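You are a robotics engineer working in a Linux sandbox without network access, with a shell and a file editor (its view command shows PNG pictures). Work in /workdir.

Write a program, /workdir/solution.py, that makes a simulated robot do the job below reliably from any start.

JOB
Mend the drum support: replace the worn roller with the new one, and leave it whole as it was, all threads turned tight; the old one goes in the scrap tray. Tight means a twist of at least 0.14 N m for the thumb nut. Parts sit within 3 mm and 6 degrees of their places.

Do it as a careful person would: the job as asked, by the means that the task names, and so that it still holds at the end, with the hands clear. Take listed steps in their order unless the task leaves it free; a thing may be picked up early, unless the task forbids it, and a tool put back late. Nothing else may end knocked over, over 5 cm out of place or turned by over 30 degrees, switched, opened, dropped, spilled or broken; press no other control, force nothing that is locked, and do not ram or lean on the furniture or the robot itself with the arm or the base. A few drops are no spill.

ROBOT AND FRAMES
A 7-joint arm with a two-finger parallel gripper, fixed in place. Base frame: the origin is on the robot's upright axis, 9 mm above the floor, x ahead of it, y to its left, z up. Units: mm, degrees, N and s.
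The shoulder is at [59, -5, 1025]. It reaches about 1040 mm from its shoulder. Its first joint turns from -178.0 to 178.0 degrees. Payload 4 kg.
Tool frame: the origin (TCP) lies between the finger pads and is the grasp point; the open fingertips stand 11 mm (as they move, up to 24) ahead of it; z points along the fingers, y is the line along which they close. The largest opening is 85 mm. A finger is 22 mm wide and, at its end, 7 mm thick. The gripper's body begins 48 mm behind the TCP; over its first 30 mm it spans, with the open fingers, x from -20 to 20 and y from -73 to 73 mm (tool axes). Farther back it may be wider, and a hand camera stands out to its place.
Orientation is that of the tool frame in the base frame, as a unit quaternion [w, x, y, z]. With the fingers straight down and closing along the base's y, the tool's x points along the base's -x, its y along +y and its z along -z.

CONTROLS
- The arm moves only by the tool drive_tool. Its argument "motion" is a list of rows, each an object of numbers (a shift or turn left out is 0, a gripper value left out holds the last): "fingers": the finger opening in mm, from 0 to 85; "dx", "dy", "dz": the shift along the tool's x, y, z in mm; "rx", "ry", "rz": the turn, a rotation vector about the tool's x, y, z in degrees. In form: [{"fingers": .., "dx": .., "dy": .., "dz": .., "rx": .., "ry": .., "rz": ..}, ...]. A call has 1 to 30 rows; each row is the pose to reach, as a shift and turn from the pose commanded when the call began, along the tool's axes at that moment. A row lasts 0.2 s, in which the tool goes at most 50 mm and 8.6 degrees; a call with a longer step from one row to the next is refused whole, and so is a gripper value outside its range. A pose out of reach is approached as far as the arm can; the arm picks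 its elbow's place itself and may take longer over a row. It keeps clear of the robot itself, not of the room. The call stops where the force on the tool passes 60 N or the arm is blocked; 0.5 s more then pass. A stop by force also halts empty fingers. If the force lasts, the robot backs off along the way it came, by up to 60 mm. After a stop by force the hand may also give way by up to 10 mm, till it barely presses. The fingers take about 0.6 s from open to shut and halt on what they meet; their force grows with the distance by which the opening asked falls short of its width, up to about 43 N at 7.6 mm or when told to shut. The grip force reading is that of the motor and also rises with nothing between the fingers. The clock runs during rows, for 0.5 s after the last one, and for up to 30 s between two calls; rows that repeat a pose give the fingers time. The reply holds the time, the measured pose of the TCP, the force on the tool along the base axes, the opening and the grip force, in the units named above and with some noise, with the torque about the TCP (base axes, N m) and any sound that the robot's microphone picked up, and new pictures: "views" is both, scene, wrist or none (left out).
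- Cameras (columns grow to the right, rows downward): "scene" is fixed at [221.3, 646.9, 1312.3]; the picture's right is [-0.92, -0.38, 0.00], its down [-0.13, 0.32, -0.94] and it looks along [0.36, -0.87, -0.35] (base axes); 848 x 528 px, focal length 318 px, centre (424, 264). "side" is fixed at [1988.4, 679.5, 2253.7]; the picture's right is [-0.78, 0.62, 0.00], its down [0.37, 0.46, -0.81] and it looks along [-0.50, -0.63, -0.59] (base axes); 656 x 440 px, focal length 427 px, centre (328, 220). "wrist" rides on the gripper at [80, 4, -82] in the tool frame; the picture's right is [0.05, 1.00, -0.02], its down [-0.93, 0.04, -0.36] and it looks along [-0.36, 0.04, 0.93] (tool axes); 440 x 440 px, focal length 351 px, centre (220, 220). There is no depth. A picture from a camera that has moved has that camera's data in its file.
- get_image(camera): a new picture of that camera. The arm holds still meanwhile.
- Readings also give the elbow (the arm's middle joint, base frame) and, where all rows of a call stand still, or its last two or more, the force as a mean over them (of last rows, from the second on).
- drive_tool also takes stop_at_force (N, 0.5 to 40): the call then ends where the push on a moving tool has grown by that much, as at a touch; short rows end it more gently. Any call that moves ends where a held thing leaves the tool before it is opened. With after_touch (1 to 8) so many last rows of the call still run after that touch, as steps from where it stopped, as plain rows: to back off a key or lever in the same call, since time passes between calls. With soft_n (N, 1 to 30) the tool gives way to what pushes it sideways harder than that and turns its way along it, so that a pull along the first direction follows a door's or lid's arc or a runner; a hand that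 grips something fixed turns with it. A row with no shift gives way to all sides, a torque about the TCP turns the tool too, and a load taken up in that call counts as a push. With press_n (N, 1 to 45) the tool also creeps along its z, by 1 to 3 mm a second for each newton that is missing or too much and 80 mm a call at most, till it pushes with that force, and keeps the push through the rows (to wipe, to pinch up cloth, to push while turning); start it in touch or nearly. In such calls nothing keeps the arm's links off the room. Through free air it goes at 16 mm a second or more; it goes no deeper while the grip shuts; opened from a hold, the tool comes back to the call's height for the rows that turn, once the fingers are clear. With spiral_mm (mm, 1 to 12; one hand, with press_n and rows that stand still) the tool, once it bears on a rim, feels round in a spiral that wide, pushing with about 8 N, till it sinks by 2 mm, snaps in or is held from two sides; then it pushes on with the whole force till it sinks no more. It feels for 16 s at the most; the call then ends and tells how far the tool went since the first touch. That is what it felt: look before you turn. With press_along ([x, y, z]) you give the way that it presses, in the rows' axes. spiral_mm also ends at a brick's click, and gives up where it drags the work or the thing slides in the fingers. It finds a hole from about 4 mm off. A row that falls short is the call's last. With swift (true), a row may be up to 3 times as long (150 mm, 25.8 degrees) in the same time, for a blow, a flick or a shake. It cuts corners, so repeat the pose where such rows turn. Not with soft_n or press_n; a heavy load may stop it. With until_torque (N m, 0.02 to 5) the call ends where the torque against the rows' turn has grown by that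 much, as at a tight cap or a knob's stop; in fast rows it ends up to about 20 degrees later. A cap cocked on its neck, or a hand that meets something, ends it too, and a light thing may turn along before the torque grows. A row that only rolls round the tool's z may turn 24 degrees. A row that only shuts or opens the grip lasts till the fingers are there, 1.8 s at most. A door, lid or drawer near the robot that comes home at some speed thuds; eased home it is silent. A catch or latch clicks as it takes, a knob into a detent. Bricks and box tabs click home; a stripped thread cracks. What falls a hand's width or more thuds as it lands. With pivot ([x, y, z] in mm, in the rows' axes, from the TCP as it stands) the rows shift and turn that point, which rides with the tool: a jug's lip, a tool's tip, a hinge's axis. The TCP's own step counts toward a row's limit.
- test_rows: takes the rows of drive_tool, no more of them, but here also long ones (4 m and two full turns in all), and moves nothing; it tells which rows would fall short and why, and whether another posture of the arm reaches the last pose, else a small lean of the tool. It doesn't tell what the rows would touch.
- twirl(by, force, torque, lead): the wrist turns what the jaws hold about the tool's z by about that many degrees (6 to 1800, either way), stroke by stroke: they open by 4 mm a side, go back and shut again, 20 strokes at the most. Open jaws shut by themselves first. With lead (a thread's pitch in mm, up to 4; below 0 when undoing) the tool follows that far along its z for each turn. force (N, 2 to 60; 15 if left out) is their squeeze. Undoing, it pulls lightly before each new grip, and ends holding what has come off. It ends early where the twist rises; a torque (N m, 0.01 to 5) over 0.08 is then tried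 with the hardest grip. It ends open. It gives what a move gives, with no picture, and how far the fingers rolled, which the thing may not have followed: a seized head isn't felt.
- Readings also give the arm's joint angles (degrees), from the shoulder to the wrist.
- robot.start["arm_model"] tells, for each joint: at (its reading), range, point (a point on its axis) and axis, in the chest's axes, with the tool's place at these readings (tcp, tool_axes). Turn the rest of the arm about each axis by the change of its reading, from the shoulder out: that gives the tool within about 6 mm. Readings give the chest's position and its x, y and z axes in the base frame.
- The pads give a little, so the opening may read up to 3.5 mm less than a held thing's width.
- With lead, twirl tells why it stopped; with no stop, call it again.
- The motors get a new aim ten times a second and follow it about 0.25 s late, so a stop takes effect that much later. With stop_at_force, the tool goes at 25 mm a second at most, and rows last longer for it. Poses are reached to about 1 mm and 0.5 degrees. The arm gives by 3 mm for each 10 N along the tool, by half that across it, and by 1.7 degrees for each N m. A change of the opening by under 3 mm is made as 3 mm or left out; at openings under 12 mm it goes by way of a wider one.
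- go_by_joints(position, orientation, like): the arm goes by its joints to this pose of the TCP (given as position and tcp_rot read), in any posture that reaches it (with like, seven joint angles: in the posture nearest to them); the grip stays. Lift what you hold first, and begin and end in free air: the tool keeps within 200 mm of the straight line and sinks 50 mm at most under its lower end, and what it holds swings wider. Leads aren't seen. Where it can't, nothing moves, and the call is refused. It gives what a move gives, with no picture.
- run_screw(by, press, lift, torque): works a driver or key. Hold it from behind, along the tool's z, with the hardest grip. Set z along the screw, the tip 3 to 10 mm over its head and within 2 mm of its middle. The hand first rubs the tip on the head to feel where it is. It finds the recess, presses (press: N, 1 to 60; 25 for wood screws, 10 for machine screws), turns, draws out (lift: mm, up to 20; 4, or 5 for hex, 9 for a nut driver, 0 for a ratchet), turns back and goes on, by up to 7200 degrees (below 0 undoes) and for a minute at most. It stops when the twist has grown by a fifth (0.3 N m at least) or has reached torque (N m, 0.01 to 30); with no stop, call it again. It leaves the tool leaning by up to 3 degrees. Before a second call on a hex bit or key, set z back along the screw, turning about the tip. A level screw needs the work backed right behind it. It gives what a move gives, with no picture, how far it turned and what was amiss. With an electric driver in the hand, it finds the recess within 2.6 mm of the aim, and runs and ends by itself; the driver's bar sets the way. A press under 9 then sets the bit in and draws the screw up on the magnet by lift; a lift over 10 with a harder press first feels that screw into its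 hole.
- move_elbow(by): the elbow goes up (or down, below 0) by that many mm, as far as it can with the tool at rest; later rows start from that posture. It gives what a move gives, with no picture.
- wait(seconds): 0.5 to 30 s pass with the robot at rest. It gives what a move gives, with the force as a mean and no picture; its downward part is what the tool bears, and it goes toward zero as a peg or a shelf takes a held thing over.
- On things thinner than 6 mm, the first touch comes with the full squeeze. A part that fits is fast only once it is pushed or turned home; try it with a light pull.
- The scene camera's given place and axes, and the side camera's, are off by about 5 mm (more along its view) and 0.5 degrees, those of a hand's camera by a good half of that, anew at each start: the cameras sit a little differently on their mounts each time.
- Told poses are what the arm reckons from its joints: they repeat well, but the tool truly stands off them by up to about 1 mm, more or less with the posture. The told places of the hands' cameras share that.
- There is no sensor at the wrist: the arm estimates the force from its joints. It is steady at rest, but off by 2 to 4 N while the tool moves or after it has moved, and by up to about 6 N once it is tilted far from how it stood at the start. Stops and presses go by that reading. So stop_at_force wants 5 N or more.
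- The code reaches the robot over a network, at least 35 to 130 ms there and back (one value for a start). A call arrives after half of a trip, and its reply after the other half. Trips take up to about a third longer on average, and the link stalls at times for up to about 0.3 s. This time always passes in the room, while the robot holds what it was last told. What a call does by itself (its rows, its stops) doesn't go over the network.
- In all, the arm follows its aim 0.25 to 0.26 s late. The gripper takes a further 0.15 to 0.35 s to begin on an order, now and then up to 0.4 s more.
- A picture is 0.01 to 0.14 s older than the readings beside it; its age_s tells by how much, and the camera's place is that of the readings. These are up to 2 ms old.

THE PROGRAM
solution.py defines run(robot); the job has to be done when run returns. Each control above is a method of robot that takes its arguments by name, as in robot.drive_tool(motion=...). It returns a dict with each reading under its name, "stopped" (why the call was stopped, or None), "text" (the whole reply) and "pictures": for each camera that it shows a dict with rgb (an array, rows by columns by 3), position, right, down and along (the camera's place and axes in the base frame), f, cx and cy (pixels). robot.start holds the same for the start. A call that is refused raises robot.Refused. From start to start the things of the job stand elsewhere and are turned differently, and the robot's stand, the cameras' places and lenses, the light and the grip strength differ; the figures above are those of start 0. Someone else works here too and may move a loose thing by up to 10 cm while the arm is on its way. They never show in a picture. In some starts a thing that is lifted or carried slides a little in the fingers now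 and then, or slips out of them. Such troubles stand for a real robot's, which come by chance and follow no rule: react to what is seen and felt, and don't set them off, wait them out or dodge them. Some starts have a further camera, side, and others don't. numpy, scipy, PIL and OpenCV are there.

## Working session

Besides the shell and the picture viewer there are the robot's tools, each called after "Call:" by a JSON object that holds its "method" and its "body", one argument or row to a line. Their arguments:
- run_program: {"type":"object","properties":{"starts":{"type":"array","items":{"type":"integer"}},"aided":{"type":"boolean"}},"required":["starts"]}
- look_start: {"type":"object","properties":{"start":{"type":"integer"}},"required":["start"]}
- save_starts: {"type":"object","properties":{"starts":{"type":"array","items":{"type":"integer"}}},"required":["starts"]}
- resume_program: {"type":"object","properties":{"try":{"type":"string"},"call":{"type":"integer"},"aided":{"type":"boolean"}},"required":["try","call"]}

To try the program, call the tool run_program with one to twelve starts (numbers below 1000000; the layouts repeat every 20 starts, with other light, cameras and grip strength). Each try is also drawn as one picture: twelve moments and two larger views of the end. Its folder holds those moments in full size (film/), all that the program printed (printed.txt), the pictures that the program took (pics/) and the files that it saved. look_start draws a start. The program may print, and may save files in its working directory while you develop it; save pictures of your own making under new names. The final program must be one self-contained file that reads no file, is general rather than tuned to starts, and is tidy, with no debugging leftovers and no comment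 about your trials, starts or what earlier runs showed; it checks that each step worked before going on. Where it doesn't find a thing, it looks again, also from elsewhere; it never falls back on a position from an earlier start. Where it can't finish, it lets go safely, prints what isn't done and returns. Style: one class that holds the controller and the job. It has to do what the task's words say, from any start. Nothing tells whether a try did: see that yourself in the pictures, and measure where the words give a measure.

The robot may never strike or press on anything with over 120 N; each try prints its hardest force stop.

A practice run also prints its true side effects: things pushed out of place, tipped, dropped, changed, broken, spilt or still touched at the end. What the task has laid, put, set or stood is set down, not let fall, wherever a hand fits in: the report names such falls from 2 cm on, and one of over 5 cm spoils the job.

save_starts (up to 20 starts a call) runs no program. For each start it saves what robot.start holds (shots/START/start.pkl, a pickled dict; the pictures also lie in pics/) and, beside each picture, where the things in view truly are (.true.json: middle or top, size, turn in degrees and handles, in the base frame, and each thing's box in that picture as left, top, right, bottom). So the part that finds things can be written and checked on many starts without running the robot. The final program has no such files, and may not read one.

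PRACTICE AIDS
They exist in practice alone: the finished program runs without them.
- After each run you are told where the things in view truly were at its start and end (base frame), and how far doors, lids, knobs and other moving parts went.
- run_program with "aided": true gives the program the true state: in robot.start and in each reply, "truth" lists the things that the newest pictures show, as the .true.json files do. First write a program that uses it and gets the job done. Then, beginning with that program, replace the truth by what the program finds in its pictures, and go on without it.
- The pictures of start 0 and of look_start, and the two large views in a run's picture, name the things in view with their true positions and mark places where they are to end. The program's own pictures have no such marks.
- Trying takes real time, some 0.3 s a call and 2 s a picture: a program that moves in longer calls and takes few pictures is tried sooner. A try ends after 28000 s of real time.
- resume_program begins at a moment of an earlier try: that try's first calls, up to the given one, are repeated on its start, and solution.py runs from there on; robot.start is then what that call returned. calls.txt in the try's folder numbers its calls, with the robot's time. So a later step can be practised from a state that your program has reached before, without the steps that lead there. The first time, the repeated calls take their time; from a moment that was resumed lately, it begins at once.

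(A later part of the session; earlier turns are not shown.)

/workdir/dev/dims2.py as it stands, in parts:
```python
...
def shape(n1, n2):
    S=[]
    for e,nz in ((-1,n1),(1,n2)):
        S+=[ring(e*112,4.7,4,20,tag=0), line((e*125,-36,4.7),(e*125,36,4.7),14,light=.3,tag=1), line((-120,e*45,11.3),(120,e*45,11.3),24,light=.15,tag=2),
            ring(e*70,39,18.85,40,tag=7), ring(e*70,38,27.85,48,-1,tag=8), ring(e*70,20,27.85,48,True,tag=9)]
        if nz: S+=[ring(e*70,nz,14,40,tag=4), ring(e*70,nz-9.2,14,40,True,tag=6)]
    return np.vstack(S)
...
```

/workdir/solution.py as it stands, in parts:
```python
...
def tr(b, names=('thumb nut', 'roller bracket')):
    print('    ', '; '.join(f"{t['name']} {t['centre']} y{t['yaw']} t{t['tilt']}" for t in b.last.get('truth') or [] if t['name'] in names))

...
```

```bash
cd /workdir && cat dev/vis0.py && cat dev/dims2.py && cat dev/mont.py
```

```text
import numpy as np, cv2, pickle, json
from types import SimpleNamespace as NS
from scipy.spatial.transform import Rotation as Rot
from scipy.optimize import least_squares
from PIL import Image

def mkview(pic):
    rgb = cv2.GaussianBlur(pic['rgb'].astype(np.float32), (0, 0), 0.7)
    r, g, b = rgb[..., 0], rgb[..., 1], rgb[..., 2]
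    return NS(rgb=pic['rgb'], feat=np.dstack([(r + g + b) / 3, (r - b) * 0.7, g - (r + b) / 2]), p=np.array(pic['position'], float),
              R=np.column_stack([pic['right'], pic['down'], pic['along']]), f=pic['f'], c=np.array([pic['cx'], pic['cy']]) - 0.5)
def loadview(stem):
    d = json.load(open(stem + '.json')); d['rgb'] = np.array(Image.open(stem + '.png').convert('RGB')); return mkview(d)
def cam(v, bias):
    return v.p + v.R @ bias[:3], v.R @ Rot.from_rotvec(np.radians(bias[3:6])).as_matrix()
def proj(v, bias, P):
    p, R = cam(v, bias); q = (P - p) @ R
    n = q[:, :2] / q[:, 2:]
    if len(bias) > 6: n = n * (1 + bias[6] + bias[7] * (n**2).sum(1, keepdims=True))
    return v.c + v.f * n
def ring(x, z, r, n=40, foot=False, tag=0):
    a = np.arange(n) * 2 * np.pi / n; o = np.c_[np.cos(a), np.sin(a), 0 * a]
    return np.c_[o * r + [x, 0, z], -o[:, 1], o[:, 0], 0 * a, o * foot, np.ones(n), np.full(n, tag)]
def line(p, q, n, face=(0, 0, 0), light=1, tag=0):
    p, q = np.array(p, float), np.array(q, float); t = (q - p) / np.linalg.norm(q - p)
    return np.c_[np.linspace(p, q, n), np.tile(np.r_[t, face, light, tag], (n, 1))]
def rz(a): return Rot.from_euler('z', a, degrees=True).as_matrix()
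def visible(v, bias, S, covers, R, t, s):
    eye = (cam(v, bias)[0] - t) @ R / s; P = S[:, :3]; ray = eye - P
    ok = (ray * S[:, 6:9]).sum(1) >= 0
    for x, h, r, z in covers:
        k = (z - P[:, 2]) / ray[:, 2]; q = P + k[:, None] * ray
        ok &= ~((z > P[:, 2] + 3.1) & (np.hypot(np.maximum(abs(q[:, 0] - x) - h, 0), q[:, 1]) < r))
    uv = proj(v, bias, s * P @ R.T + t)
    return ok & (uv > 6).all(1) & (uv < 433).all(1)
def trace(v, bias, S, R, t, s, reach):
    P = s * S[:, :3] @ R.T + t; uv = proj(v, bias, P); d = proj(v, bias, P + 0.1 * S[:, 3:6] @ R.T) - uv
    d /= np.linalg.norm(d, axis=1, keepdims=True); n = np.c_[-d[:, 1], d[:, 0]]
    o = np.arange(-reach - 1, reach + 1.01, 0.25)
    g = (uv[:, None] + o[None, :, None] * n[:, None]).astype(np.float32)
    prof = sum(cv2.remap(v.feat, g + (k * d[:, None]).astype(np.float32), None, cv2.INTER_CUBIC, borderMode=cv2.BORDER_REPLICATE) for k in (-1, 0, 1)) / 3
    gr = (prof[:, 4:] - prof[:, :-4]); gr[..., 0] *= S[:, 9:10]; m = np.linalg.norm(gr, axis=2); o = o[3:-3]
    a, b, c = m[:, :-2], m[:, 1:-1], m[:, 2:]
    sc = b * ((b >= a) & (b > c) & (b > 3)) * np.exp(-0.7 * (o / reach)**2)
    k = sc.argmax(1); i = np.arange(len(k)); ok = sc[i, k] > 0
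    off = o[k] + 0.125 * (a - c)[i, k] / np.minimum((a - 2 * b + c)[i, k], -1e-6)
    return ok, uv + off[:, None] * n, n
def fit(model, x0, sig, reaches, verbose=False):
    x0 = np.array(x0, float); sig = np.array(sig, float); x = x0.copy()
    for reach in reaches:
        M = []
        for v, bias, S, cov, R, t, s in model(x):
            idx = np.nonzero(visible(v, bias, S, cov, R, t, s))[0]
            if not len(idx): M.append((idx, np.zeros((0,2)), np.zeros((0,2)), idx)); continue
            ok, e, n = trace(v, bias, S[idx], R, t, s, reach); M.append((idx[ok], e[ok], n[ok], idx))
        def res(x):
            return [((proj(v, bias, s * S[i, :3] @ R.T + t) - e) * n).sum(1) for (v, bias, S, cov, R, t, s), (i, e, n, _) in zip(model(x), M)]
        for it in range(3):
            r = np.concatenate(res(x))
            if it == 0: J = np.column_stack([(np.concatenate(res(x + np.eye(len(x))[k] * sig[k] * 1e-3)) - r) / 1e-3 for k in range(len(x))])
            c = max(0.35, reach / 5); w = 1 / (1 + (r / c)**2) / (3 * c)**2
            x = x - sig * np.linalg.solve(J.T @ (J * w[:, None]) + np.eye(len(x)), J.T @ (w * r) + (x - x0) / sig)
    return x, res(x), M
def draw(v, bias, S, R, t, s, m, z=2):
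    im = cv2.resize(v.rgb, None, fx=z, fy=z, interpolation=cv2.INTER_CUBIC)
    for u in proj(v, bias, s * S[m[3], :3] @ R.T + t): cv2.circle(im, tuple(np.round((u + .5) * z - .5).astype(int)), 1, (0, 255, 0), -1)
    return im
import sys; sys.path.insert(0,'dev')
from vis0 import *
from dims import COV
np.set_printoptions(precision=2, suppress=True, linewidth=220)
def shape(n1, n2):
    S=[]
    for e,nz in ((-1,n1),(1,n2)):
        S+=[ring(e*112,4.7,4,20,tag=0), line((e*125,-36,4.7),(e*125,36,4.7),14,light=.3,tag=1), line((-120,e*45,11.3),(120,e*45,11.3),24,light=.15,tag=2),
            ring(e*70,39,18.85,40,tag=7), ring(e*70,38,27.85,48,-1,tag=8), ring(e*70,20,27.85,48,True,tag=9)]
        if nz: S+=[ring(e*70,nz,14,40,tag=4), ring(e*70,nz-9.2,14,40,True,tag=6)]
    return np.vstack(S)
for st in [20,21,22,24,25,26,27,28,29,30,31,32]:
    l=pickle.load(open(f'data/cal_{st}.pkl','rb'))
    br=[t for t in l[0]['truth'] if t['name']=='roller bracket'][0]
    V=[mkview(r['pictures']['wrist']) for r in l[3:]]
    def model(x):
        S=shape(x[11],x[12]); R=rz(x[9])
        return [(v,x[:6],S,COV,R,x[6:9],x[10]) for v in V]
    x0=np.r_[np.zeros(6),br['centre'][:2],br['foot_top_z'][0],br['yaw'],br['size'][0]/250,77.5,77.5]
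    sig=np.r_[3,3,3,.4,.4,.4,3,3,.3,2,.01,2,2]
    x,r,M=fit(model,x0,sig,[10,7,5,3,2,2,1.5,1.5])
    S=shape(0,0); o=[]
    for v in V:
        y,r,M=fit(lambda y:[(v,x[:6],S,COV,rz(y[2]),np.r_[y[:2],y[3]],x[10])],x[[6,7,9,8]],[2,2,1,2],[2,1.5,1.5]); d=y-x[[6,7,9,8]]; d[:2]=rz(-x[9])[:2,:2]@d[:2]; o.append(d)
    o=np.array(o); print(st,x[:6],'L%.1f'%(x[10]*250-br['size'][0]),'u',o[:,0],'n',o[:,1],'z',o[:,3], 'yaw %.2f'%o[:,2].std())
    P=l[3]['pictures']['wrist']; q=l[3]['tcp_rot']; Rt=Rot.from_quat([*q[1:],q[0]]).as_matrix(); print('      mount',Rt.T@(P['position']-l[3]['position']), Rt.T@P['along'], Rt.T@P['right'], P['f'])
import sys,glob
from PIL import Image, ImageDraw
out=sys.argv[1]; cols=int(sys.argv[2]); sc=float(sys.argv[3]); fs=sys.argv[4:]
ims=[Image.open(f).convert('RGB') for f in fs]
w=int(max(i.width for i in ims)*sc); h=int(max(i.height for i in ims)*sc)
W=Image.new('RGB',(w*cols,h*((len(ims)+cols-1)//cols)))
for i,(im,f) in enumerate(zip(ims,fs)):
    im=im.resize((int(im.width*sc),int(im.height*sc)),Image.LANCZOS)
    ImageDraw.Draw(im).text((3,3),'/'.join(f.split('/')[-3:]).replace('pics/',''),fill=(255,0,255))
    W.paste(im,((i%cols)*w,(i//cols)*h))
W.save(out)
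```

Call:
{"method": "resume_program", "body": {
  "try": "005_start3",
  "call": 74,
  "aided": true
}}

```text
start 3: the program ran to its end; ended at 436 s after 137 calls; force stops 0; side effects: none; picture: runs/008_start3/film.png
truly, at the start (base frame, mm): roller bracket middle [546.0, 249.0, 782.0], turned -68.0 degrees; new roller middle [379.0, 376.0, 757.0], turned -12.0 degrees; new roller middle [570.0, 188.0, 774.0], turned -68.0 degrees; keeper bar middle [546.0, 249.0, 807.0], turned -68.0 degrees; thumb nut middle [522.0, 309.0, 812.0], turned 65.0 degrees; thumb nut middle [570.0, 188.0, 812.0], turned -110.0 degrees; worn roller middle [522.0, 309.0, 774.0], turned -68.0 degrees; scrap top [752.0, 76.0, 751.0], turned -34.0 degrees
truly, at the end (base frame, mm): roller bracket middle [546.0, 248.0, 782.0], turned -68.0 degrees; new roller middle [379.0, 376.0, 757.0], turned -12.0 degrees; spacer middle [522.0, 309.0, 791.0], turned -68.0 degrees; new roller middle [570.0, 188.0, 774.0], turned -68.0 degrees; keeper bar middle [546.0, 248.0, 807.0], turned -68.0 degrees; thumb nut middle [522.0, 309.0, 812.0], turned -42.0 degrees; thumb nut middle [570.0, 188.0, 812.0], turned -110.0 degrees; worn roller middle [522.0, 309.0, 774.0], turned -68.0 degrees; scrap top [752.0, 76.0, 751.0], turned -34.0 degrees; dryer roller parts board middle [577.0, 243.0, 743.0], turned -51.0 degrees; drum support leaflet middle [775.0, 444.0, 871.0], turned -61.0 degrees; scrap tray middle [752.0, 76.0, 760.0], turned -34.0 degrees
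w22 g17.7 by205 T 0.01 F 0.2 rel 44.0 br -68.0 []
w22 g17.3 by8 T 0.02 F 0.0 rel 36.0 br -68.0 []
w22 g17.8 by8 T 0.04 F 0.1 rel 29.0 br -68.0 []
w22 g18.1 by8 T -0.01 F 0.1 rel 21.0 br -68.0 []
w22 g17.7 by8 T 0.05 F 0.1 rel 13.0 br -68.0 []
w22 g17.9 by8 T 0.16 F 0.0 rel 5.0 br -68.0 []
w22 g17.5 by8 T 0.19 F 0.4 rel -1.0 br -68.0 []
w22 g17.4 by8 T 0.22 F 0.0 rel -8.0 br -68.0 []
w22 g17.2 by8 T 0.16 F 0.0 rel -9.0 br -68.0 []
w23 g18.0 by100 T 0.15 F -0.3 rel -9.0 br -68.0 []
w21 g18.2 by100 T -0.01 F 0.1 rel -10.0 br -68.0 []
w23 g17.4 by16 T 0.06 F 1.9 rel -10.0 br -68.0 []
w22 g17.8 by16 T 0.02 F 0.0 rel -10.0 br -68.0 []
w21 g18.5 by16 T 0.10 F 0.0 rel -10.0 br -68.0 []
w20 g21.9 by16 T 0.21 F 0.0 rel -9.0 br -68.0 []
w19 g21.5 by16 T 0.08 F 0.0 rel -9.0 br -68.0 []
w18 g35.7 by16 T 0.45 F -0.1 rel -9.0 br -68.0 []
w16 g32.7 by16 T 0.10 F 0.1 rel -9.0 br -68.0 []
w0 g36.9 by16 T 0.31 F 2.9 rel -9.0 br -68.0 []
w0 g36.7 by16 T 0.07 F 0.1 rel -9.0 br -68.0 []
w0 g37.3 by30 T 0.01 F 2.8 rel -9.0 br -68.0 []
w0 g36.7 by30 T 0.10 F 1.8 rel -9.0 br -68.0 []
w22 g17.6 by-12 T -0.13 F 2.1 rel -9.0 br -68.0 []
w20 g21.8 by-12 T -0.16 F 0.1 rel -9.0 br -68.0 []
w0 g36.5 by-12 T -0.18 F 0.0 rel 2.0 br -68.0 []
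w0 g37.0 by-12 T -0.08 F 0.2 rel 14.0 br -68.0 []
w0 g37.3 by-12 T 0.01 F 0.0 rel 26.0 br -68.0 []
```

```bash
cd /workdir && ls data/006_pics | grep png | tr '\n' ' ' && P=data/006_pics && python dev/mont.py /tmp/m.png 4 0.9 $P/071_wrist.png $P/073_wrist.png $P/124_wrist.png $P/128_wrist.png $P/130_wrist.png $P/152_wrist.png $P/154_wrist.png $P/156_wrist.png $P/158_wrist.png $P/178_wrist.png $P/184_wrist.png $P/200_wrist.png
python - <<'E'
import pickle,numpy as np
from PIL import Image
ims=[]
for st in [20,21,22,24,25,26]:
    l=pickle.load(open(f'/workdir/data/cal_{st}.pkl','rb'))
    ims.append(np.vstack([l[k]['pictures']['wrist']['rgb'] for k in (1,2,3)]))
Image.fromarray(np.hstack(ims)).resize((1800,900)).save('/tmp/m2.png')
print(l[0].keys()); print(l[3].keys()); print(l[0]['truth'][0])
E
```

```text
051_wrist.png 071_wrist.png 072_wrist.png 073_wrist.png 075_wrist.png 122_wrist.png 123_wrist.png 124_wrist.png 126_wrist.png 127_wrist.png 129_wrist.png 130_wrist.png 144_wrist.png 150_wrist.png 151_wrist.png 152_wrist.png 154_wrist.png 155_wrist.png 157_wrist.png 158_wrist.png 176_wrist.png 177_wrist.png 178_wrist.png 181_wrist.png 183_wrist.png 184_wrist.png 198_wrist.png 199_wrist.png 200_wrist.png dict_keys(['stopped', 'text', 'clock', 'position', 'tcp_rot', 'wrist_force', 'wrist_torque', 'gripper_width', 'grasp_force', 'joint angles', 'elbow', 'chest position', 'chest axes', 'truth', 'pictures', 'arm_model'])
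dict_keys(['stopped', 'text', 'clock', 'position', 'tcp_rot', 'wrist_force', 'wrist_torque', 'gripper_width', 'grasp_force', 'joint angles', 'elbow', "joints allow a turn about the tool's z of", 'chest position', 'chest axes', 'truth', 'pictures'])
{'name': 'roller bracket', 'centre': [472.0, 406.0, 774.0], 'size': [236.0, 85.0, 72.0], 'yaw': -51.0, 'tilt': 0, 'foot_top_z': [738.0, 810.0]}Traceback (most recent call last):
  File "/workdir/dev/mont.py", line 4, in <module>
    ims=[Image.open(f).convert('RGB') for f in fs]
         ~~~~~~~~~~^^^
    fp = builtins.open(filename, "rb")
FileNotFoundError: [Errno 2] No such file or directory: 'data/006_pics/128_wrist.png'
```

View /tmp/m.png

```text
The path /tmp/m.png does not exist. Please provide a valid path.
```

View /tmp/m2.png

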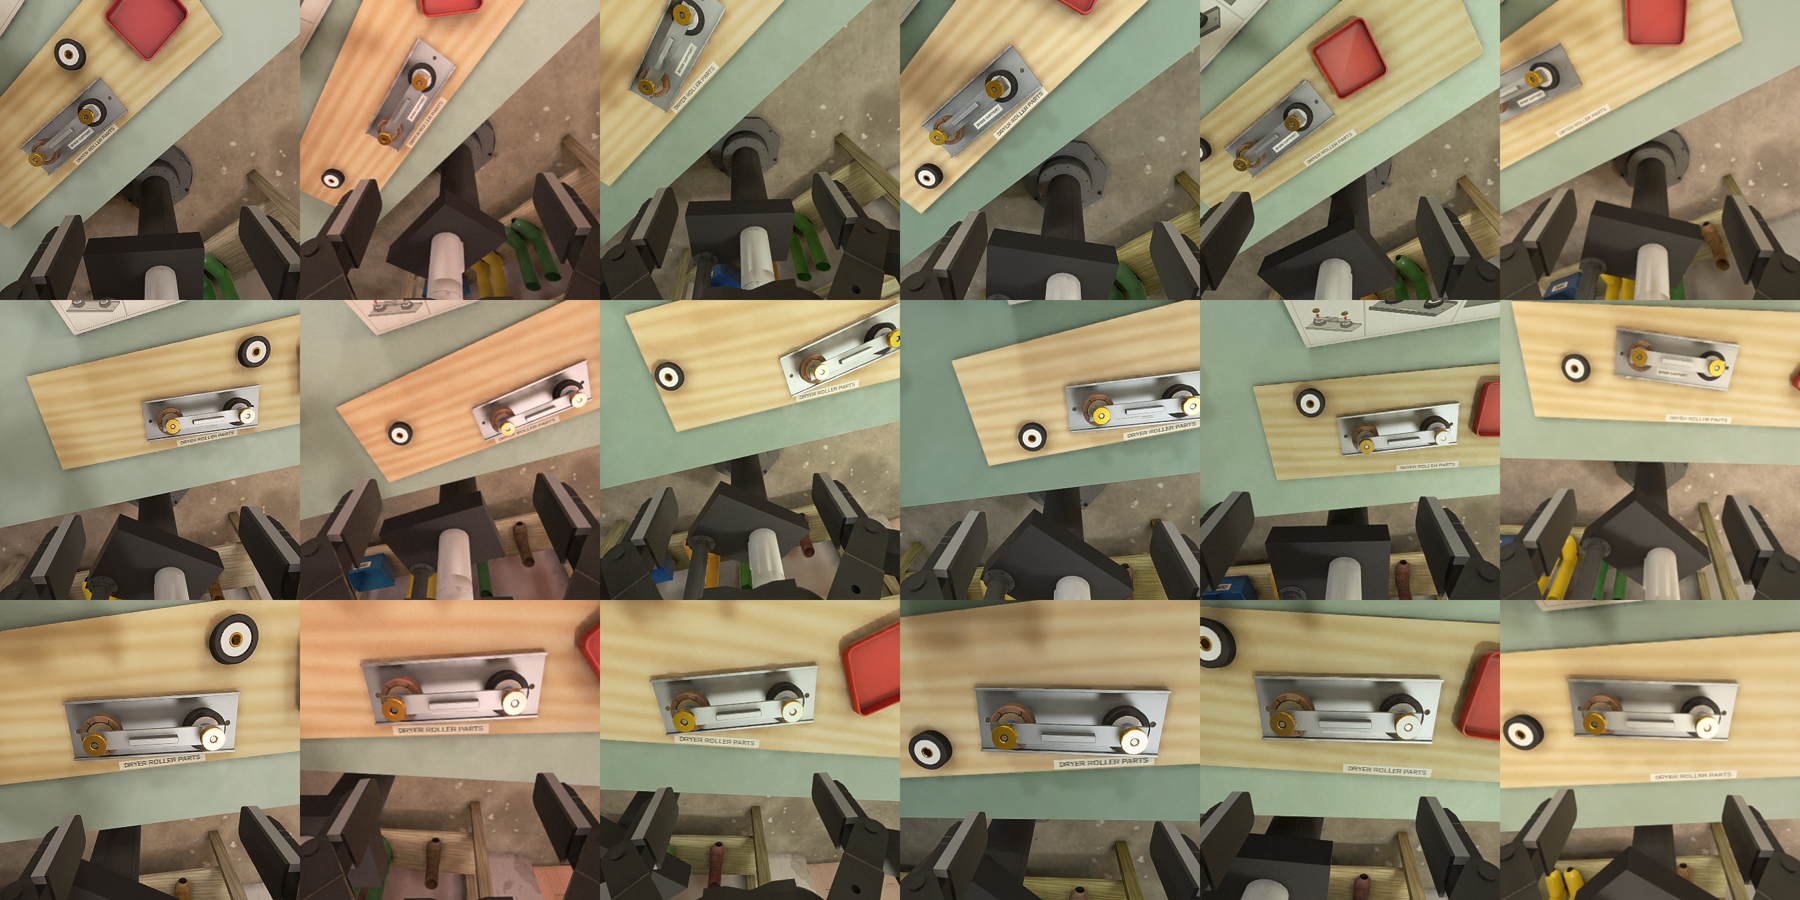

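```bash
cd /workdir && P=data/006_pics && python dev/mont.py /tmp/m.png 4 1 $P/071_wrist.png $P/073_wrist.png $P/124_wrist.png $P/129_wrist.png $P/144_wrist.png $P/152_wrist.png $P/154_wrist.png $P/157_wrist.png $P/176_wrist.png $P/178_wrist.png $P/184_wrist.png $P/200_wrist.png; cat dev/dims.py | head -30
```

```text
import sys; sys.path.insert(0,'dev')
from vis0 import *
np.set_printoptions(precision=2, suppress=True, linewidth=220)
names='hx hz hr L W fz nr nb nf hubr hubz tr tz tf'.split()
D0=[112,4,3.5,125,45,11,13.7,4.6,10,19,40,27.8,38,20]
def shape(d, n1, n2):
    hx,hz,hr,L,W,fz,nr,nb,nf,hubr,hubz,tr,tz,tf=d
    S=[]
    for e,nz in ((-1,n1),(1,n2)):
        S+=[ring(e*hx,hz,hr,20,tag=0), line((e*L,-36,hz),(e*L,36,hz),14,light=.3,tag=1), line((-120,e*W,fz),(120,e*W,fz),24,face=(0,-e,0),light=.15,tag=2), line((-120,e*W,0),(120,e*W,0),24,face=(0,e,0),light=.15,tag=3),
            ring(e*70,nz,nr,40,tag=4), ring(e*70,nz,nb,16,tag=5), ring(e*70,nz-nf,14,40,True,tag=6), ring(e*70,hubz,hubr,40,tag=7), ring(e*70,tz,tr,48,-1,tag=8), ring(e*70,tf,tr,48,True,tag=9)]
    return np.vstack(S)
COV=[(0,80,13.5,56),(0,80,13.5,61),(0,28,6,74)]+[(e*70,0,r,z) for e in (-1,1) for r,z in ((27,20),(27,38),(12,48),(13.5,77),(15,66))]
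if __name__=='__main__':
  out=[]
  for st in [20,21,22,24,25,26,27,28,29,30,31,32]:
    l=pickle.load(open(f'data/cal_{st}.pkl','rb'))
    br=[t for t in l[0]['truth'] if t['name']=='roller bracket'][0]
    V=[mkview(r['pictures']['wrist']) for r in l[3:]]
    def model(x):
        S=shape(x[15:],x[13],x[14]); R=rz(x[11])
        return [(v,x[:8],S,COV,R,x[8:11],x[12]) for v in V]
    x0=np.r_[np.zeros(8),br['centre'][:2],br['foot_top_z'][0],br['yaw'],br['size'][0]/250,77.5,77.5,D0]
    sig=np.r_[3,3,3,.4,.4,.4,.01,.02,3,3,.3,2,.01,2,2,np.ones(len(D0))*1.0]
    x,r,M=fit(model,x0,sig,[10,7,5,3,2,2,1.5,1.5])
    S=shape(x[15:],x[13],x[14]); tags=np.concatenate([S[m[0],10] for m in M]); rr=np.concatenate(r)
    print(st,'bias',x[:6],x[6:8]*100,'pose',(x-x0)[8:12],'L %.1f'%((x-x0)[12]*250),x[13:15]); print('    mad',np.array([np.median(abs(rr[tags==k])) for k in range(10)]))
    out.append(x[15:])
    if st==21:
        ims=[draw(v,b,S,R,t,s,m,1.5) for (v,b,S,c,R,t,s),m in zip(model(x),M)]
```

View /tmp/m.png

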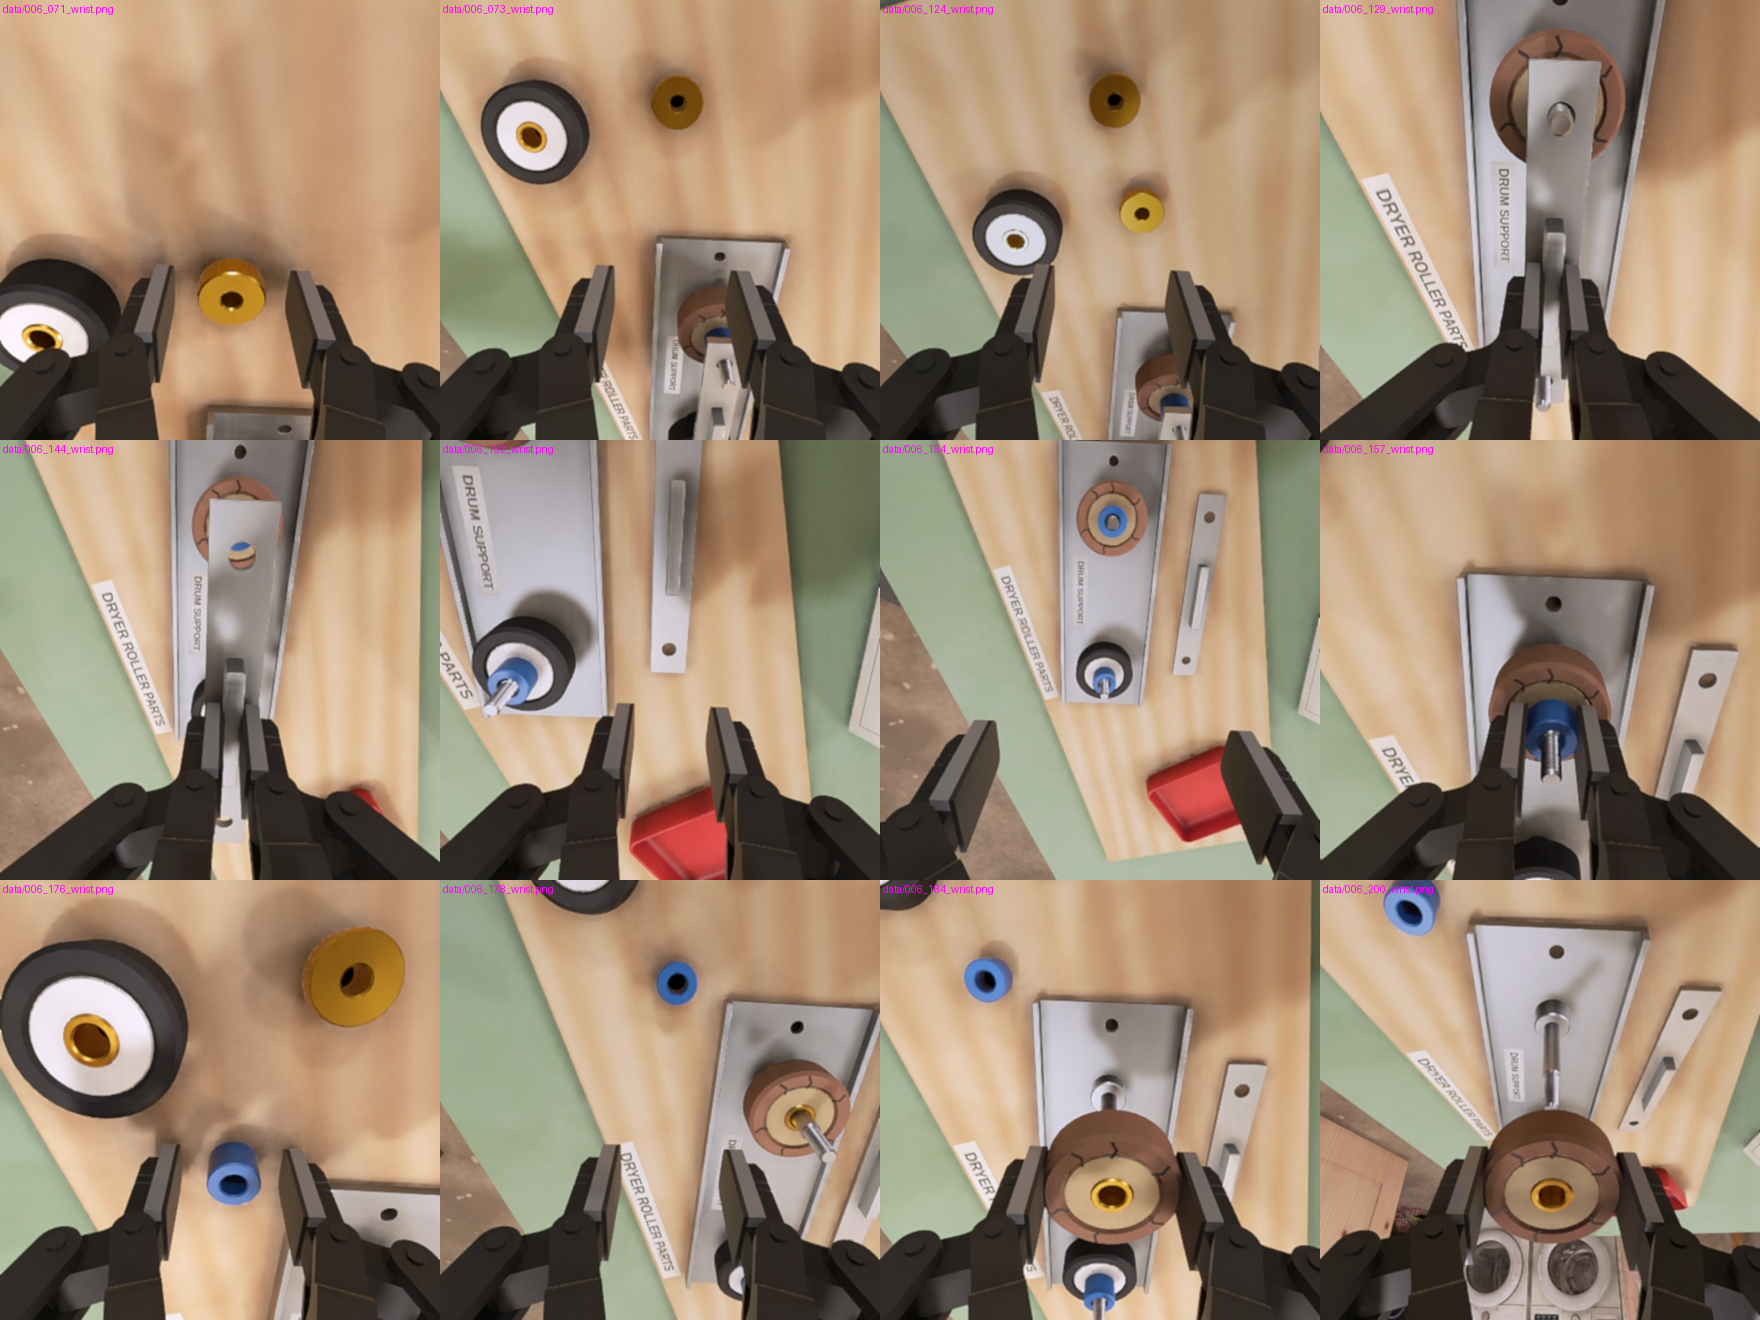

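```bash
cd /workdir && ls shots/0 shots/0/pics && python - <<'E'
import pickle,numpy as np,json,glob
def pol(p): return '%4.0f@%4.0f'%(np.hypot(p[0],p[1]),np.degrees(np.arctan2(p[1],p[0])))
for st in range(20):
    s=pickle.load(open(f'shots/{st}/start.pkl','rb'))
    T=[]
    for f in glob.glob(f'shots/{st}/**/*.true.json',recursive=True):
        d=json.load(open(f)); T+= d if isinstance(d,list) else d.get('things',d.get('truth'))
    def g(n):
        c=[t for t in T if t['name']==n]
        if n=='new roller': c=sorted(c,key=lambda t:t['centre'][2])
        return pol(c[0].get('centre',c[0].get('top'))) if c else '   -    '
    print(st,'tcp',pol(s['position']),int(s['position'][2]),np.round(s['tcp_rot'],2),'j7',s['joint angles'][6],'br',g('roller bracket'),'tray',g('scrap'),'new',g('new roller'),'cam',pol(s['pictures']['scene']['position']),int(s['pictures']['scene']['position'][2]))
l=pickle.load(open('data/cal_30.pkl','rb'))
for r in l[:3]: print(r['text'][:700],'\n')
E
cat runs/007_start30/calls.txt | cut -c1-200 | head
```

```text
shots/0:
pics
start.pkl

shots/0/pics:
000_scene.json
000_scene.png
000_scene.true.json
000_side.json
000_side.png
000_side.true.json
000_wrist.json
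000_wrist.png
000_wrist.true.json
0 tcp  543@ -24 1019 [0. 0. 1. 0.] j7 -138.4 br  555@  18 tray  731@  -1 new  693@  12 cam  684@  71 1312
1 tcp  543@ -18 1038 [0. 0. 1. 0.] j7 -144.1 br  514@ -38 tray  709@ -50 new  451@  -3 cam  548@ -66 1466
2 tcp  459@ -13 1068 [0. 0. 1. 0.] j7 -160.4 br  641@  16 tray  811@   5 new  603@  48 cam  545@  66 1327
3 tcp  460@ -21 1060 [0. 0. 1. 0.] j7 -149.4 br  600@  25 tray  756@   6 new  534@  45 cam  501@  84 1480
4 tcp  424@  16 1096 [0. 0. 1. 0.] j7 148.1 br  577@  24 tray  779@   6 new  496@  44 cam  683@  71 1325
5 tcp  543@ -21 1027 [0. 0. 1. 0.] j7 -140.9 br  497@ -16 tray  619@ -33 new  547@   4 cam  640@  51 1320
6 tcp  435@  51 995 [0. 0. 1. 0.] j7 121.9 br  623@  41 tray  698@  15 new  622@  59 cam  500@ -84 1472
7 tcp  498@ -21 1072 [0. 0. 1. 0.] j7 -142.5 br  558@  12 tray  783@  -1 new  608@  37 cam  649@ -86 1326
8 tcp  460@  56 1010 [0. 0. 1. 0.] j7 117.0 br  578@  27 tray  747@  13 new  606@  51 cam  685@  71 1326
9 tcp  460@  17 1066 [0. 0. 1. 0.] j7 139.1 br  635@  23 tray  723@   9 new  639@  51 cam  685@  71 1308
10 tcp  459@  89 1010 [ 0. -0.  1.  0.] j7 83.4 br  568@  65 tray  706@  48 new  587@  86 cam  637@ -51 1312
11 tcp  543@   3 992 [0. 0. 1. 0.] j7 153.4 br  573@  32 tray  660@   7 new  588@  51 cam  500@ -84 1310
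12 tcp  460@   3 1077 [0. 0. 1. 0.] j7 136.3 br  675@  30 tray  764@  14 new  525@  44 cam  545@  66 1485
13 tcp  460@ -21 1056 [0. 0. 1. 0.] j7 -141.3 br  593@  17 tray  719@   0 new  588@  40 cam  685@  71 1320
14 tcp  467@  60 1001 [0. 0. 1. 0.] j7 113.1 br  530@  35 tray  663@  16 new  529@  59 cam  684@ -71 1321
15 tcp  460@  11 1030 [ 0. -0.  1.  0.] j7 143.7 br  576@  29 tray  705@   9 new  573@  53 cam  684@  71 1486
16 tcp  543@  38 1059 [ 0. -0.  1.  0.] j7 137.3 br  520@  26 tray  648@  11 new  529@  63 cam  652@  85 1480
17 tcp  534@ -21 1021 [-0. -0.  1.  0.] j7 -140.8 br  578@  26 tray  703@   6 new  588@  55 cam  501@  84 1475
18 tcp  482@ -22 1063 [0. 0. 1. 0.] j7 -142.2 br  568@  23 tray  721@   7 new  597@  55 cam  686@  71 1328
19 tcp  485@  12 1083 [-0.  0.  1.  0.] j7 146.0 br  645@   9 tray  791@  -4 new  476@  27 cam  545@  66 1472
clock: 0.0
position: [95.1, 363.9, 1075.0]
tcp_rot: [0.0, 0.0, 1.0, 0.0]
wrist_force: [0.0, 0.0, 0.0]
wrist_torque: [0.0, 0.0, 0.0]
gripper_width: 85.1
grasp_force: 0.0
joint angles: [83.8, 7.7, -0.5, 92.7, 0.1, 79.5, 95.7]
elbow: [70.9, 56.0, 1442.3]
chest position: [0.0, 0.0, 1024.8]
chest axes: [[1.0, 0.0003, 0.0], [-0.0003, 1.0, 0.0], [0.0, 0.0, 1.0]] 

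clock: 7.1
position: [370.3, 418.5, 1110.6]
tcp_rot: [-0.001, 0.911, 0.412, 0.002]
wrist_force: [-0.3, -1.4, -0.2]
wrist_torque: [0.2, -0.23, 0.01]
gripper_width: 85.1
grasp_force: 0.1
joint angles: [58.5, 29.4, 10.5, 55.5, -5.2, 95.2, -1.2]
elbow: [173.1, 174.1, 1390.9]
joints allow a turn about the tool's z of: [190.0, -190.0]
chest position: [0.0, 0.0, 1024.8]
chest axes: [[1.0, 0.0, 0.0], [0.0, 1.0, 0.0], [0.0, 0.0, 1.0]]
stops so far: 1 

clock: 10.0
position: [112.5, 548.6, 1108.7]
tcp_rot: [0.001, 0.774, 0.633, 0.0]
wrist_force: [0.1, 0.1, -0.4]
wrist_torque: [-0.01, -0.07, 0.03]
gripper_width: 85.1
grasp_force: 0.0
joint angles: [84.3, 34.9, -0.5, 46.3, 0.4, 98.8, -6.1]
elbow: [88.8, 238.8, 1370.0]
joints allow a turn about the tool's z of: [180.0, -200.0]
chest position: [0.0, 0.0, 1024.8]
chest axes: [[1.0, 0.0, 0.0], [0.0, 1.0, 0.0], [0.0, 0.0, 1.0]]
stops so far: 1 

1 1.2 s drive_tool
2 4.2 s drive_tool
3 7.1 s drive_tool
4 10.0 s drive_tool
5 11.9 s drive_tool
6 13.1 s drive_tool
7 15.5 s drive_tool
8 16.4 s drive_tool
9 17.9 s drive_tool
10 20.9 s drive_tool
```

```bash
cd /workdir && ls shots/*/pics/000_side.png | tr '\n' ' '; python - <<'E'
import pickle,numpy as np
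from PIL import Image
ims=[]
for st in [20,21,22,24,25,26,27,28,29,30,31,32]:
    l=pickle.load(open(f'/workdir/data/cal_{st}.pkl','rb'))
    p=l[0]['pictures']['scene']['position']; q=l[0]['position']
    print(st,'%4.0f@%4.0f z%d'%(np.hypot(p[0],p[1]),np.degrees(np.arctan2(p[1],p[0])),p[2]),'tcp %4.0f@%4.0f z%d'%(np.hypot(q[0],q[1]),np.degrees(np.arctan2(q[1],q[0])),q[2]), 'side' in l[0]['pictures'])
    if 'side' in l[0]['pictures'] and len(ims)<4: ims.append(l[0]['pictures']['side']['rgb'])
Image.fromarray(np.vstack([np.hstack(ims[:2]),np.hstack(ims[2:4])])).save('/tmp/m.png')
E
```

```text
shots/0/pics/000_side.png shots/1/pics/000_side.png shots/10/pics/000_side.png shots/11/pics/000_side.png shots/12/pics/000_side.png shots/13/pics/000_side.png shots/14/pics/000_side.png shots/15/pics/000_side.png shots/16/pics/000_side.png shots/17/pics/000_side.png shots/18/pics/000_side.png shots/19/pics/000_side.png shots/2/pics/000_side.png shots/3/pics/000_side.png shots/4/pics/000_side.png shots/5/pics/000_side.png shots/6/pics/000_side.png shots/7/pics/000_side.png shots/8/pics/000_side.png shots/9/pics/000_side.png 20  651@  85 z1311 tcp  460@ -18 z1083 True
21  762@ -58 z1469 tcp  376@ -70 z1092 True
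22  650@ -85 z1487 tcp  434@  38 z1107 True
24  544@ -66 z1324 tcp  460@  37 z1018 True
25  761@  58 z1320 tcp  484@   1 z1021 True
26  650@  85 z1312 tcp  459@  18 z1067 True
27  502@  84 z1326 tcp  460@ -34 z1005 True
28  684@  71 z1327 tcp  459@  43 z1052 True
29  687@  71 z1468 tcp  509@ -14 z1036 True
30  684@  71 z1310 tcp  376@  75 z1075 True
31  652@  85 z1469 tcp  544@  34 z1051 True
32  761@  58 z1485 tcp  460@  73 z1057 True
```

View /tmp/m.png

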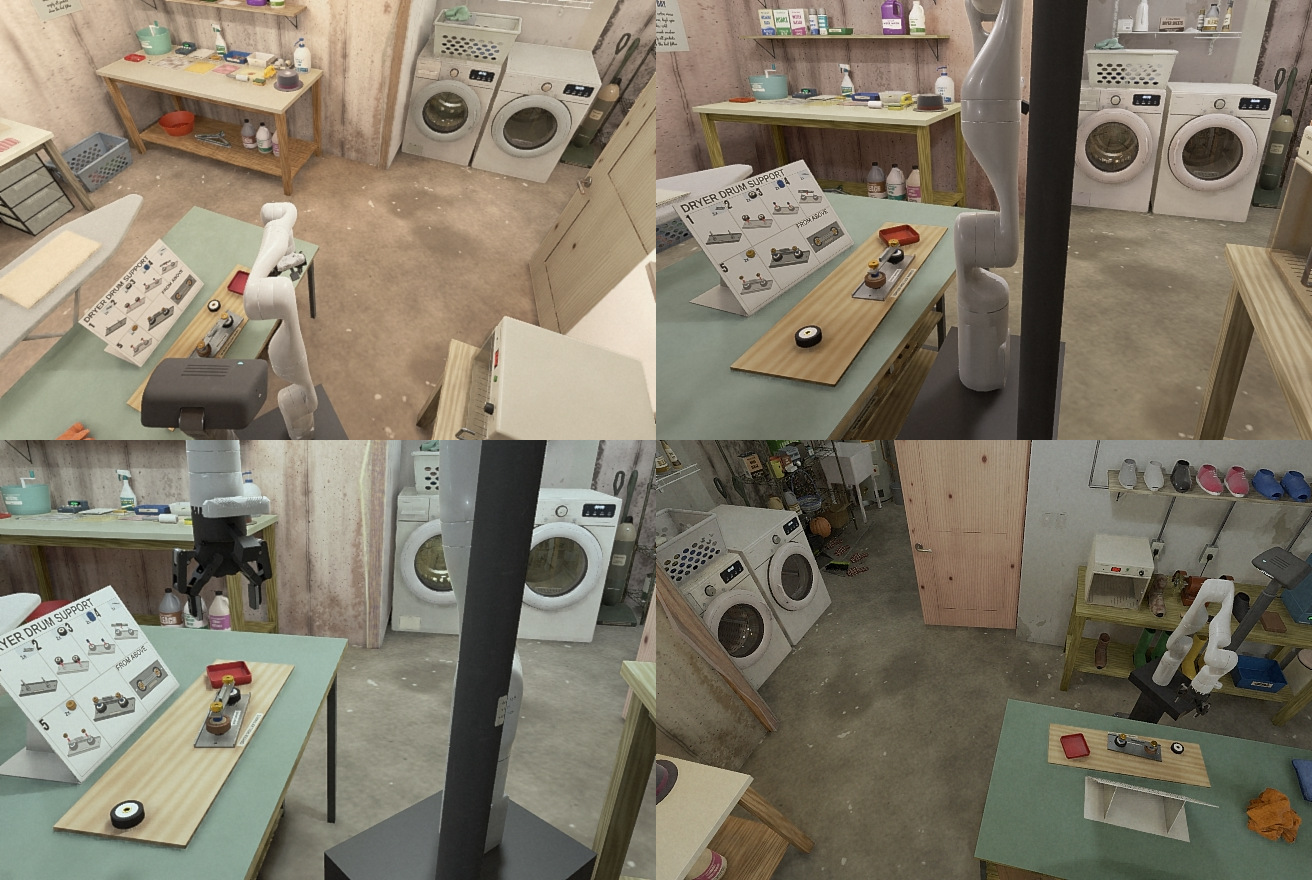

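```bash
cd /workdir && cat > dev/main.py <<'EOF'
"""Replaces the worn roller of a dryer's drum support and screws the support together again.

All things are found in the wrist camera's pictures by fitting edge models to them.
Units are mm, degrees, N and N m. The bracket's x axis points at the end that is mended.
"""
from types import SimpleNamespace as Record

import cv2
import numpy as np
from scipy.optimize import least_squares
from scipy.spatial.transform import Rotation


class DrumSupportRepair:
    UP = np.array([0.0, 0.0, 1.0])
    BENCH_LEVELS = (715, 745, 775)  # heights at which the first sweep looks for the bracket
    TRAVEL = 135                    # height of the TCP over the board while it crosses the work
    OVERVIEW = 290                  # the same for pictures of a wide area
    UPRIGHT_REACH = 770             # farther out than this the tool has to lean

    # Nominal sizes; the scale of the actual parts is measured.
    STUD_X, STUD_TOP, PITCH, THREAD = 70.0, 76.0, 1.25, 6.25
    # seat: height of the foot when mounted; tips: fingertips over the foot when gripped;
    # tint: bounds on red against blue, relative to the steel plate, on a ring (radius, height).
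    PARTS = {
        'worn roller': Record(seat=18, height=22, width=55.7, tips=4, ring=(23, 20), tint=(0.07, 1)),
        'new roller': Record(seat=18, height=22, width=55.7, tips=4, ring=(23, 20), tint=(-1, 0.07)),
        'spacer': Record(seat=40, height=16, width=22, tips=3, ring=(8.5, 16), tint=(-1, -0.07)),
        'bar': Record(seat=56, height=18, width=8, tips=8, ring=(8, 5), tint=(-1, 1)),
        'nut': Record(seat=61, height=16, width=28, tips=5, ring=(10, 16), tint=(-0.07, 1)),
    }
    TIGHT = 0.19                    # twist that a nut must be felt to bear; the job asks for 0.14
    STROKE = 320                    # longest roll of the wrist in one grip

    def __init__(self, robot):
        self.robot = robot
        self.reply = robot.start
        self.shapes = self.make_shapes()
        self.bias = np.zeros(6)     # error of the wrist camera's told place and axes
        self.scale = 0.965
        self.bracket = None
        self.mounted = {}           # (kind, end) -> how far the part stands above its seat
        self.loose = {}             # (kind, end) -> the part as last seen or set down
        self.tray = None
        self.held = None            # the part in the fingers, with its pose in the tool frame
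        self.steel_tint = 0.0
        self.board = None
        self.adopt_measured_pose()

    # ------------------------------------------------------------------ geometry

    @staticmethod
    def bearing(vector):
        return np.degrees(np.arctan2(vector[1], vector[0]))

    @staticmethod
    def direction(angle):
        return np.array([np.cos(np.radians(angle)), np.sin(np.radians(angle)), 0.0])

    @staticmethod
    def nearest(angle, to, period=360):
        return to + (angle - to + period / 2) % period - period / 2

    @staticmethod
    def rotation(vector):
        return cv2.Rodrigues(np.radians(np.asarray(vector, float)))[0]

    @staticmethod
    def ring(radius, z, count, x=0.0, facing=0):
        """Edge rows of a level circle; facing 1 shows only its near side, -1 its far side."""
        angle = np.arange(count) * 2 * np.pi / count
        out = np.c_[np.cos(angle), np.sin(angle), np.zeros(count)]
        return np.c_[out * radius + [x, 0, z], np.cross([0, 0, 1], out), out * facing, np.ones(count)]

    @staticmethod
    def line(start, stop, count, brightness=1.0):
        along = np.subtract(stop, start) / np.linalg.norm(np.subtract(stop, start))
        return np.c_[np.linspace(start, stop, count), np.tile([*along, 0, 0, 0, brightness], (count, 1))]

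    def make_shapes(self):
        """Edges and bulk of each kind of thing, with the origin in the middle of its foot.

        An edge row is a point, its tangent, the side it is seen from and the weight of brightness
        against colour. A bulk row is a level slice: x, half length, half width, rounding, height.
        """
        ring, line = self.ring, self.line
        plate, plate_bulk, bar = [], [(0, 125, 45, 0, 4.7)], []
        for side in (-1, 1):
            plate += [ring(4, 4.7, 20, x=112 * side),
                      line((125 * side, -36, 4.7), (125 * side, 36, 4.7), 14, 0.3),
                      line((-120, 45 * side, 11.3), (120, 45 * side, 11.3), 30, 0.15)]
            plate_bulk += [(self.STUD_X * side, 0, 0, 5, z) for z in range(28, 77, 12)]
            bar += [ring(4.6, 5, 20, x=self.STUD_X * side),
                    line((88 * side, -10, 5), (88 * side, 10, 5), 8),
                    line((-85, 12 * side, 5), (85, 12 * side, 5), 30)]
        roller = ([ring(18.85, 21, 40), ring(27.85, 20, 48, facing=-1), ring(27.85, 2, 48, facing=1),
                   ring(8, 21.5, 20)], [(0, 0, 0, 27.5, z) for z in (2, 11, 20)])
        shapes = {
            'plate': (plate, plate_bulk),
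            'worn roller': roller,
            'new roller': roller,
            'spacer': ([ring(11, 16, 36), ring(5.7, 16, 18), ring(11, 0, 24, facing=1)],
                       [(0, 0, 0, 10.8, z) for z in (1, 8, 16)]),
            'bar': (bar, [(0, 88, 12, 0.5, 0), (0, 88, 12, 0.5, 5), (0, 28, 4, 0.5, 18)]),
            'nut': ([ring(14, 16, 40), ring(4.6, 16, 16), ring(14, 6.8, 32, facing=1)],
                    [(0, 0, 0, 13.8, 7), (0, 0, 0, 13.8, 16)]),
            'tray': ([np.zeros((0, 10))], [(0, 56, 44, 2, 29)]),
        }
        return {kind: Record(edges=np.vstack(edges), bulk=np.array(bulk, float))
                for kind, (edges, bulk) in shapes.items()}

    def thing(self, kind, place, yaw=0.0, scale=None):
        return Record(kind=kind, place=np.array(place, float), yaw=yaw, axes=self.rotation(yaw * self.UP),
                      scale=scale or self.scale, edges=self.shapes[kind].edges)

    def seated(self, part, rise=0.0, plate=None):
        """The part as it sits on the bracket, where the stud hides the edges of its bore."""
        (kind, end), plate = part, plate or self.bracket
        offset = plate.scale * np.array([end * self.STUD_X, 0, self.PARTS[kind].seat])
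        thing = self.thing(kind, plate.place + plate.axes @ offset + rise * self.UP, plate.yaw, plate.scale)
        thing.edges = thing.edges[np.hypot(*thing.edges[:, :2].T) > 9]
        return thing

    def known_things(self, but=None):
        things = [self.bracket] + [self.seated(part, rise) for part, rise in self.mounted.items() if part != but]
        things += [thing for part, thing in self.loose.items() if part != but]
        return things + ([self.tray] if self.tray else [])

    @staticmethod
    def edges_of(things):
        return np.vstack([np.c_[t.place + t.scale * t.edges[:, :3] @ t.axes.T, t.edges[:, 3:6] @ t.axes.T,
                                t.edges[:, 6:9] @ t.axes.T, t.edges[:, 9]] for t in things])

    def slices(self, things):
        for thing in things:
            for x, length, width, rounding, z in thing.scale * self.shapes[thing.kind].bulk:
                yield Record(middle=thing.place + thing.axes @ [x, 0, z], axes=thing.axes[:2, :2],
                             half=(length, width), rounding=rounding)

    @staticmethod
    def distance(points, piece):
        """Level distance of points from a slice, below zero inside it."""
        beyond = np.abs((points[..., :2] - piece.middle[:2]) @ piece.axes) - piece.half
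        return np.linalg.norm(np.maximum(beyond, 0), axis=-1) - piece.rounding

    def gap(self, points, things, above=-np.inf):
        """Level distance of points from whatever of the things stands higher than `above`."""
        gaps = [self.distance(points, piece) for piece in self.slices(things) if piece.middle[2] > above]
        return np.min(gaps + [np.full(points.shape[:-1], 999.0)], axis=0)

    # ------------------------------------------------------------------ arm

    def measured_pose(self):
        w, x, y, z = self.reply['tcp_rot']
        return np.array(self.reply['position'], float), Rotation.from_quat([x, y, z, w]).as_matrix()

    def adopt_measured_pose(self):
        """After a stop, rows count from where the tool is; the last joint tells the wrist's winding."""
        self.place, self.axes = self.measured_pose()
        winding = self.bearing(self.place) + self.reply['joint angles'][6]
        self.heading = self.nearest(self.bearing(self.axes[:, 0]), winding)

    @staticmethod
    def fingertips(opening):
        """How far the fingertips stand ahead of the TCP."""
        return np.sqrt(57.5 ** 2 - (opening / 2 - 5.5) ** 2) - 33

    def grip_height(self, kind):
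        """Height of the TCP over the foot of a gripped part."""
        return self.PARTS[kind].tips + self.fingertips(self.PARTS[kind].width * self.scale)

    def attitude(self, place, heading):
        """Tool axes with the fingers down and the camera toward `heading`, leaning out where it must."""
        x = self.direction(heading)
        lean = np.degrees(np.arcsin(np.clip((np.hypot(*place[:2]) - self.UPRIGHT_REACH) / 270, 0, 0.6)))
        upright = np.column_stack([x, np.cross(x, self.UP), -self.UP])
        return self.rotation(lean * self.direction(self.bearing(place) - 90)) @ upright

    def drive(self, poses, fingers=None, **options):
        """Runs rows of shift and turn; tells whether they all ran."""
        rows = [dict(zip(('dx', 'dy', 'dz', 'rx', 'ry', 'rz'), map(float, pose))) for pose in poses]
        if fingers is not None:
            rows[0]['fingers'] = float(min(fingers, 85))
        self.reply = self.robot.drive_tool(motion=rows, **options)
        if self.reply['stopped']:
            self.adopt_measured_pose()
            return False
        self.place = self.place + self.axes @ poses[-1][:3]
        self.axes = self.axes @ self.rotation(poses[-1][3:])
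        return True

    def glide(self, place, heading, step, **options):
        """One straight move, turning on the way."""
        shift = self.axes.T @ (place - self.place)
        turn = Rotation.from_matrix(self.axes.T @ self.attitude(place, heading)).as_rotvec(degrees=True)
        count = int(np.clip(np.ceil(max(np.linalg.norm(shift) / step, np.linalg.norm(turn) / 8)), 1, 30))
        arrived = self.drive([np.r_[shift, turn] * (row + 1) / count for row in range(count)], **options)
        if arrived:
            self.heading = heading
        return arrived

    def roll(self, angle, press=0.0, advance=0.0):
        """Rolls the tool, clockwise from above, after going down by `press` and while going down by `advance`."""
        count = int(np.ceil(abs(angle) / 23.9))
        shares = np.arange(0 if press else 1, count + 1) / count
        arrived = self.drive([np.array([0, 0, press + advance * k, 0, 0, angle * k]) for k in shares])
        if arrived:
            self.heading -= angle
        return arrived

    def move(self, place, heading=None, fingers=None):
        """Goes straight to a place through free air, then rolls what is left to the heading."""
        heading = self.heading if heading is None else heading
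        for _ in range(4):
            on_the_way = min(np.linalg.norm(place - self.place) / 5 + 2, 150)
            passing = self.heading + np.clip(heading - self.heading, -on_the_way, on_the_way)
            if self.glide(place, passing, 40, fingers=fingers):
                if abs(passing - heading) < 0.01 or self.roll(passing - heading):
                    return
        raise RuntimeError(f"the arm was stopped on its way ({self.reply['stopped']})")

    def rise(self, height=TRAVEL):
        level = self.bracket.place[2] + height
        if self.place[2] < level - 1:
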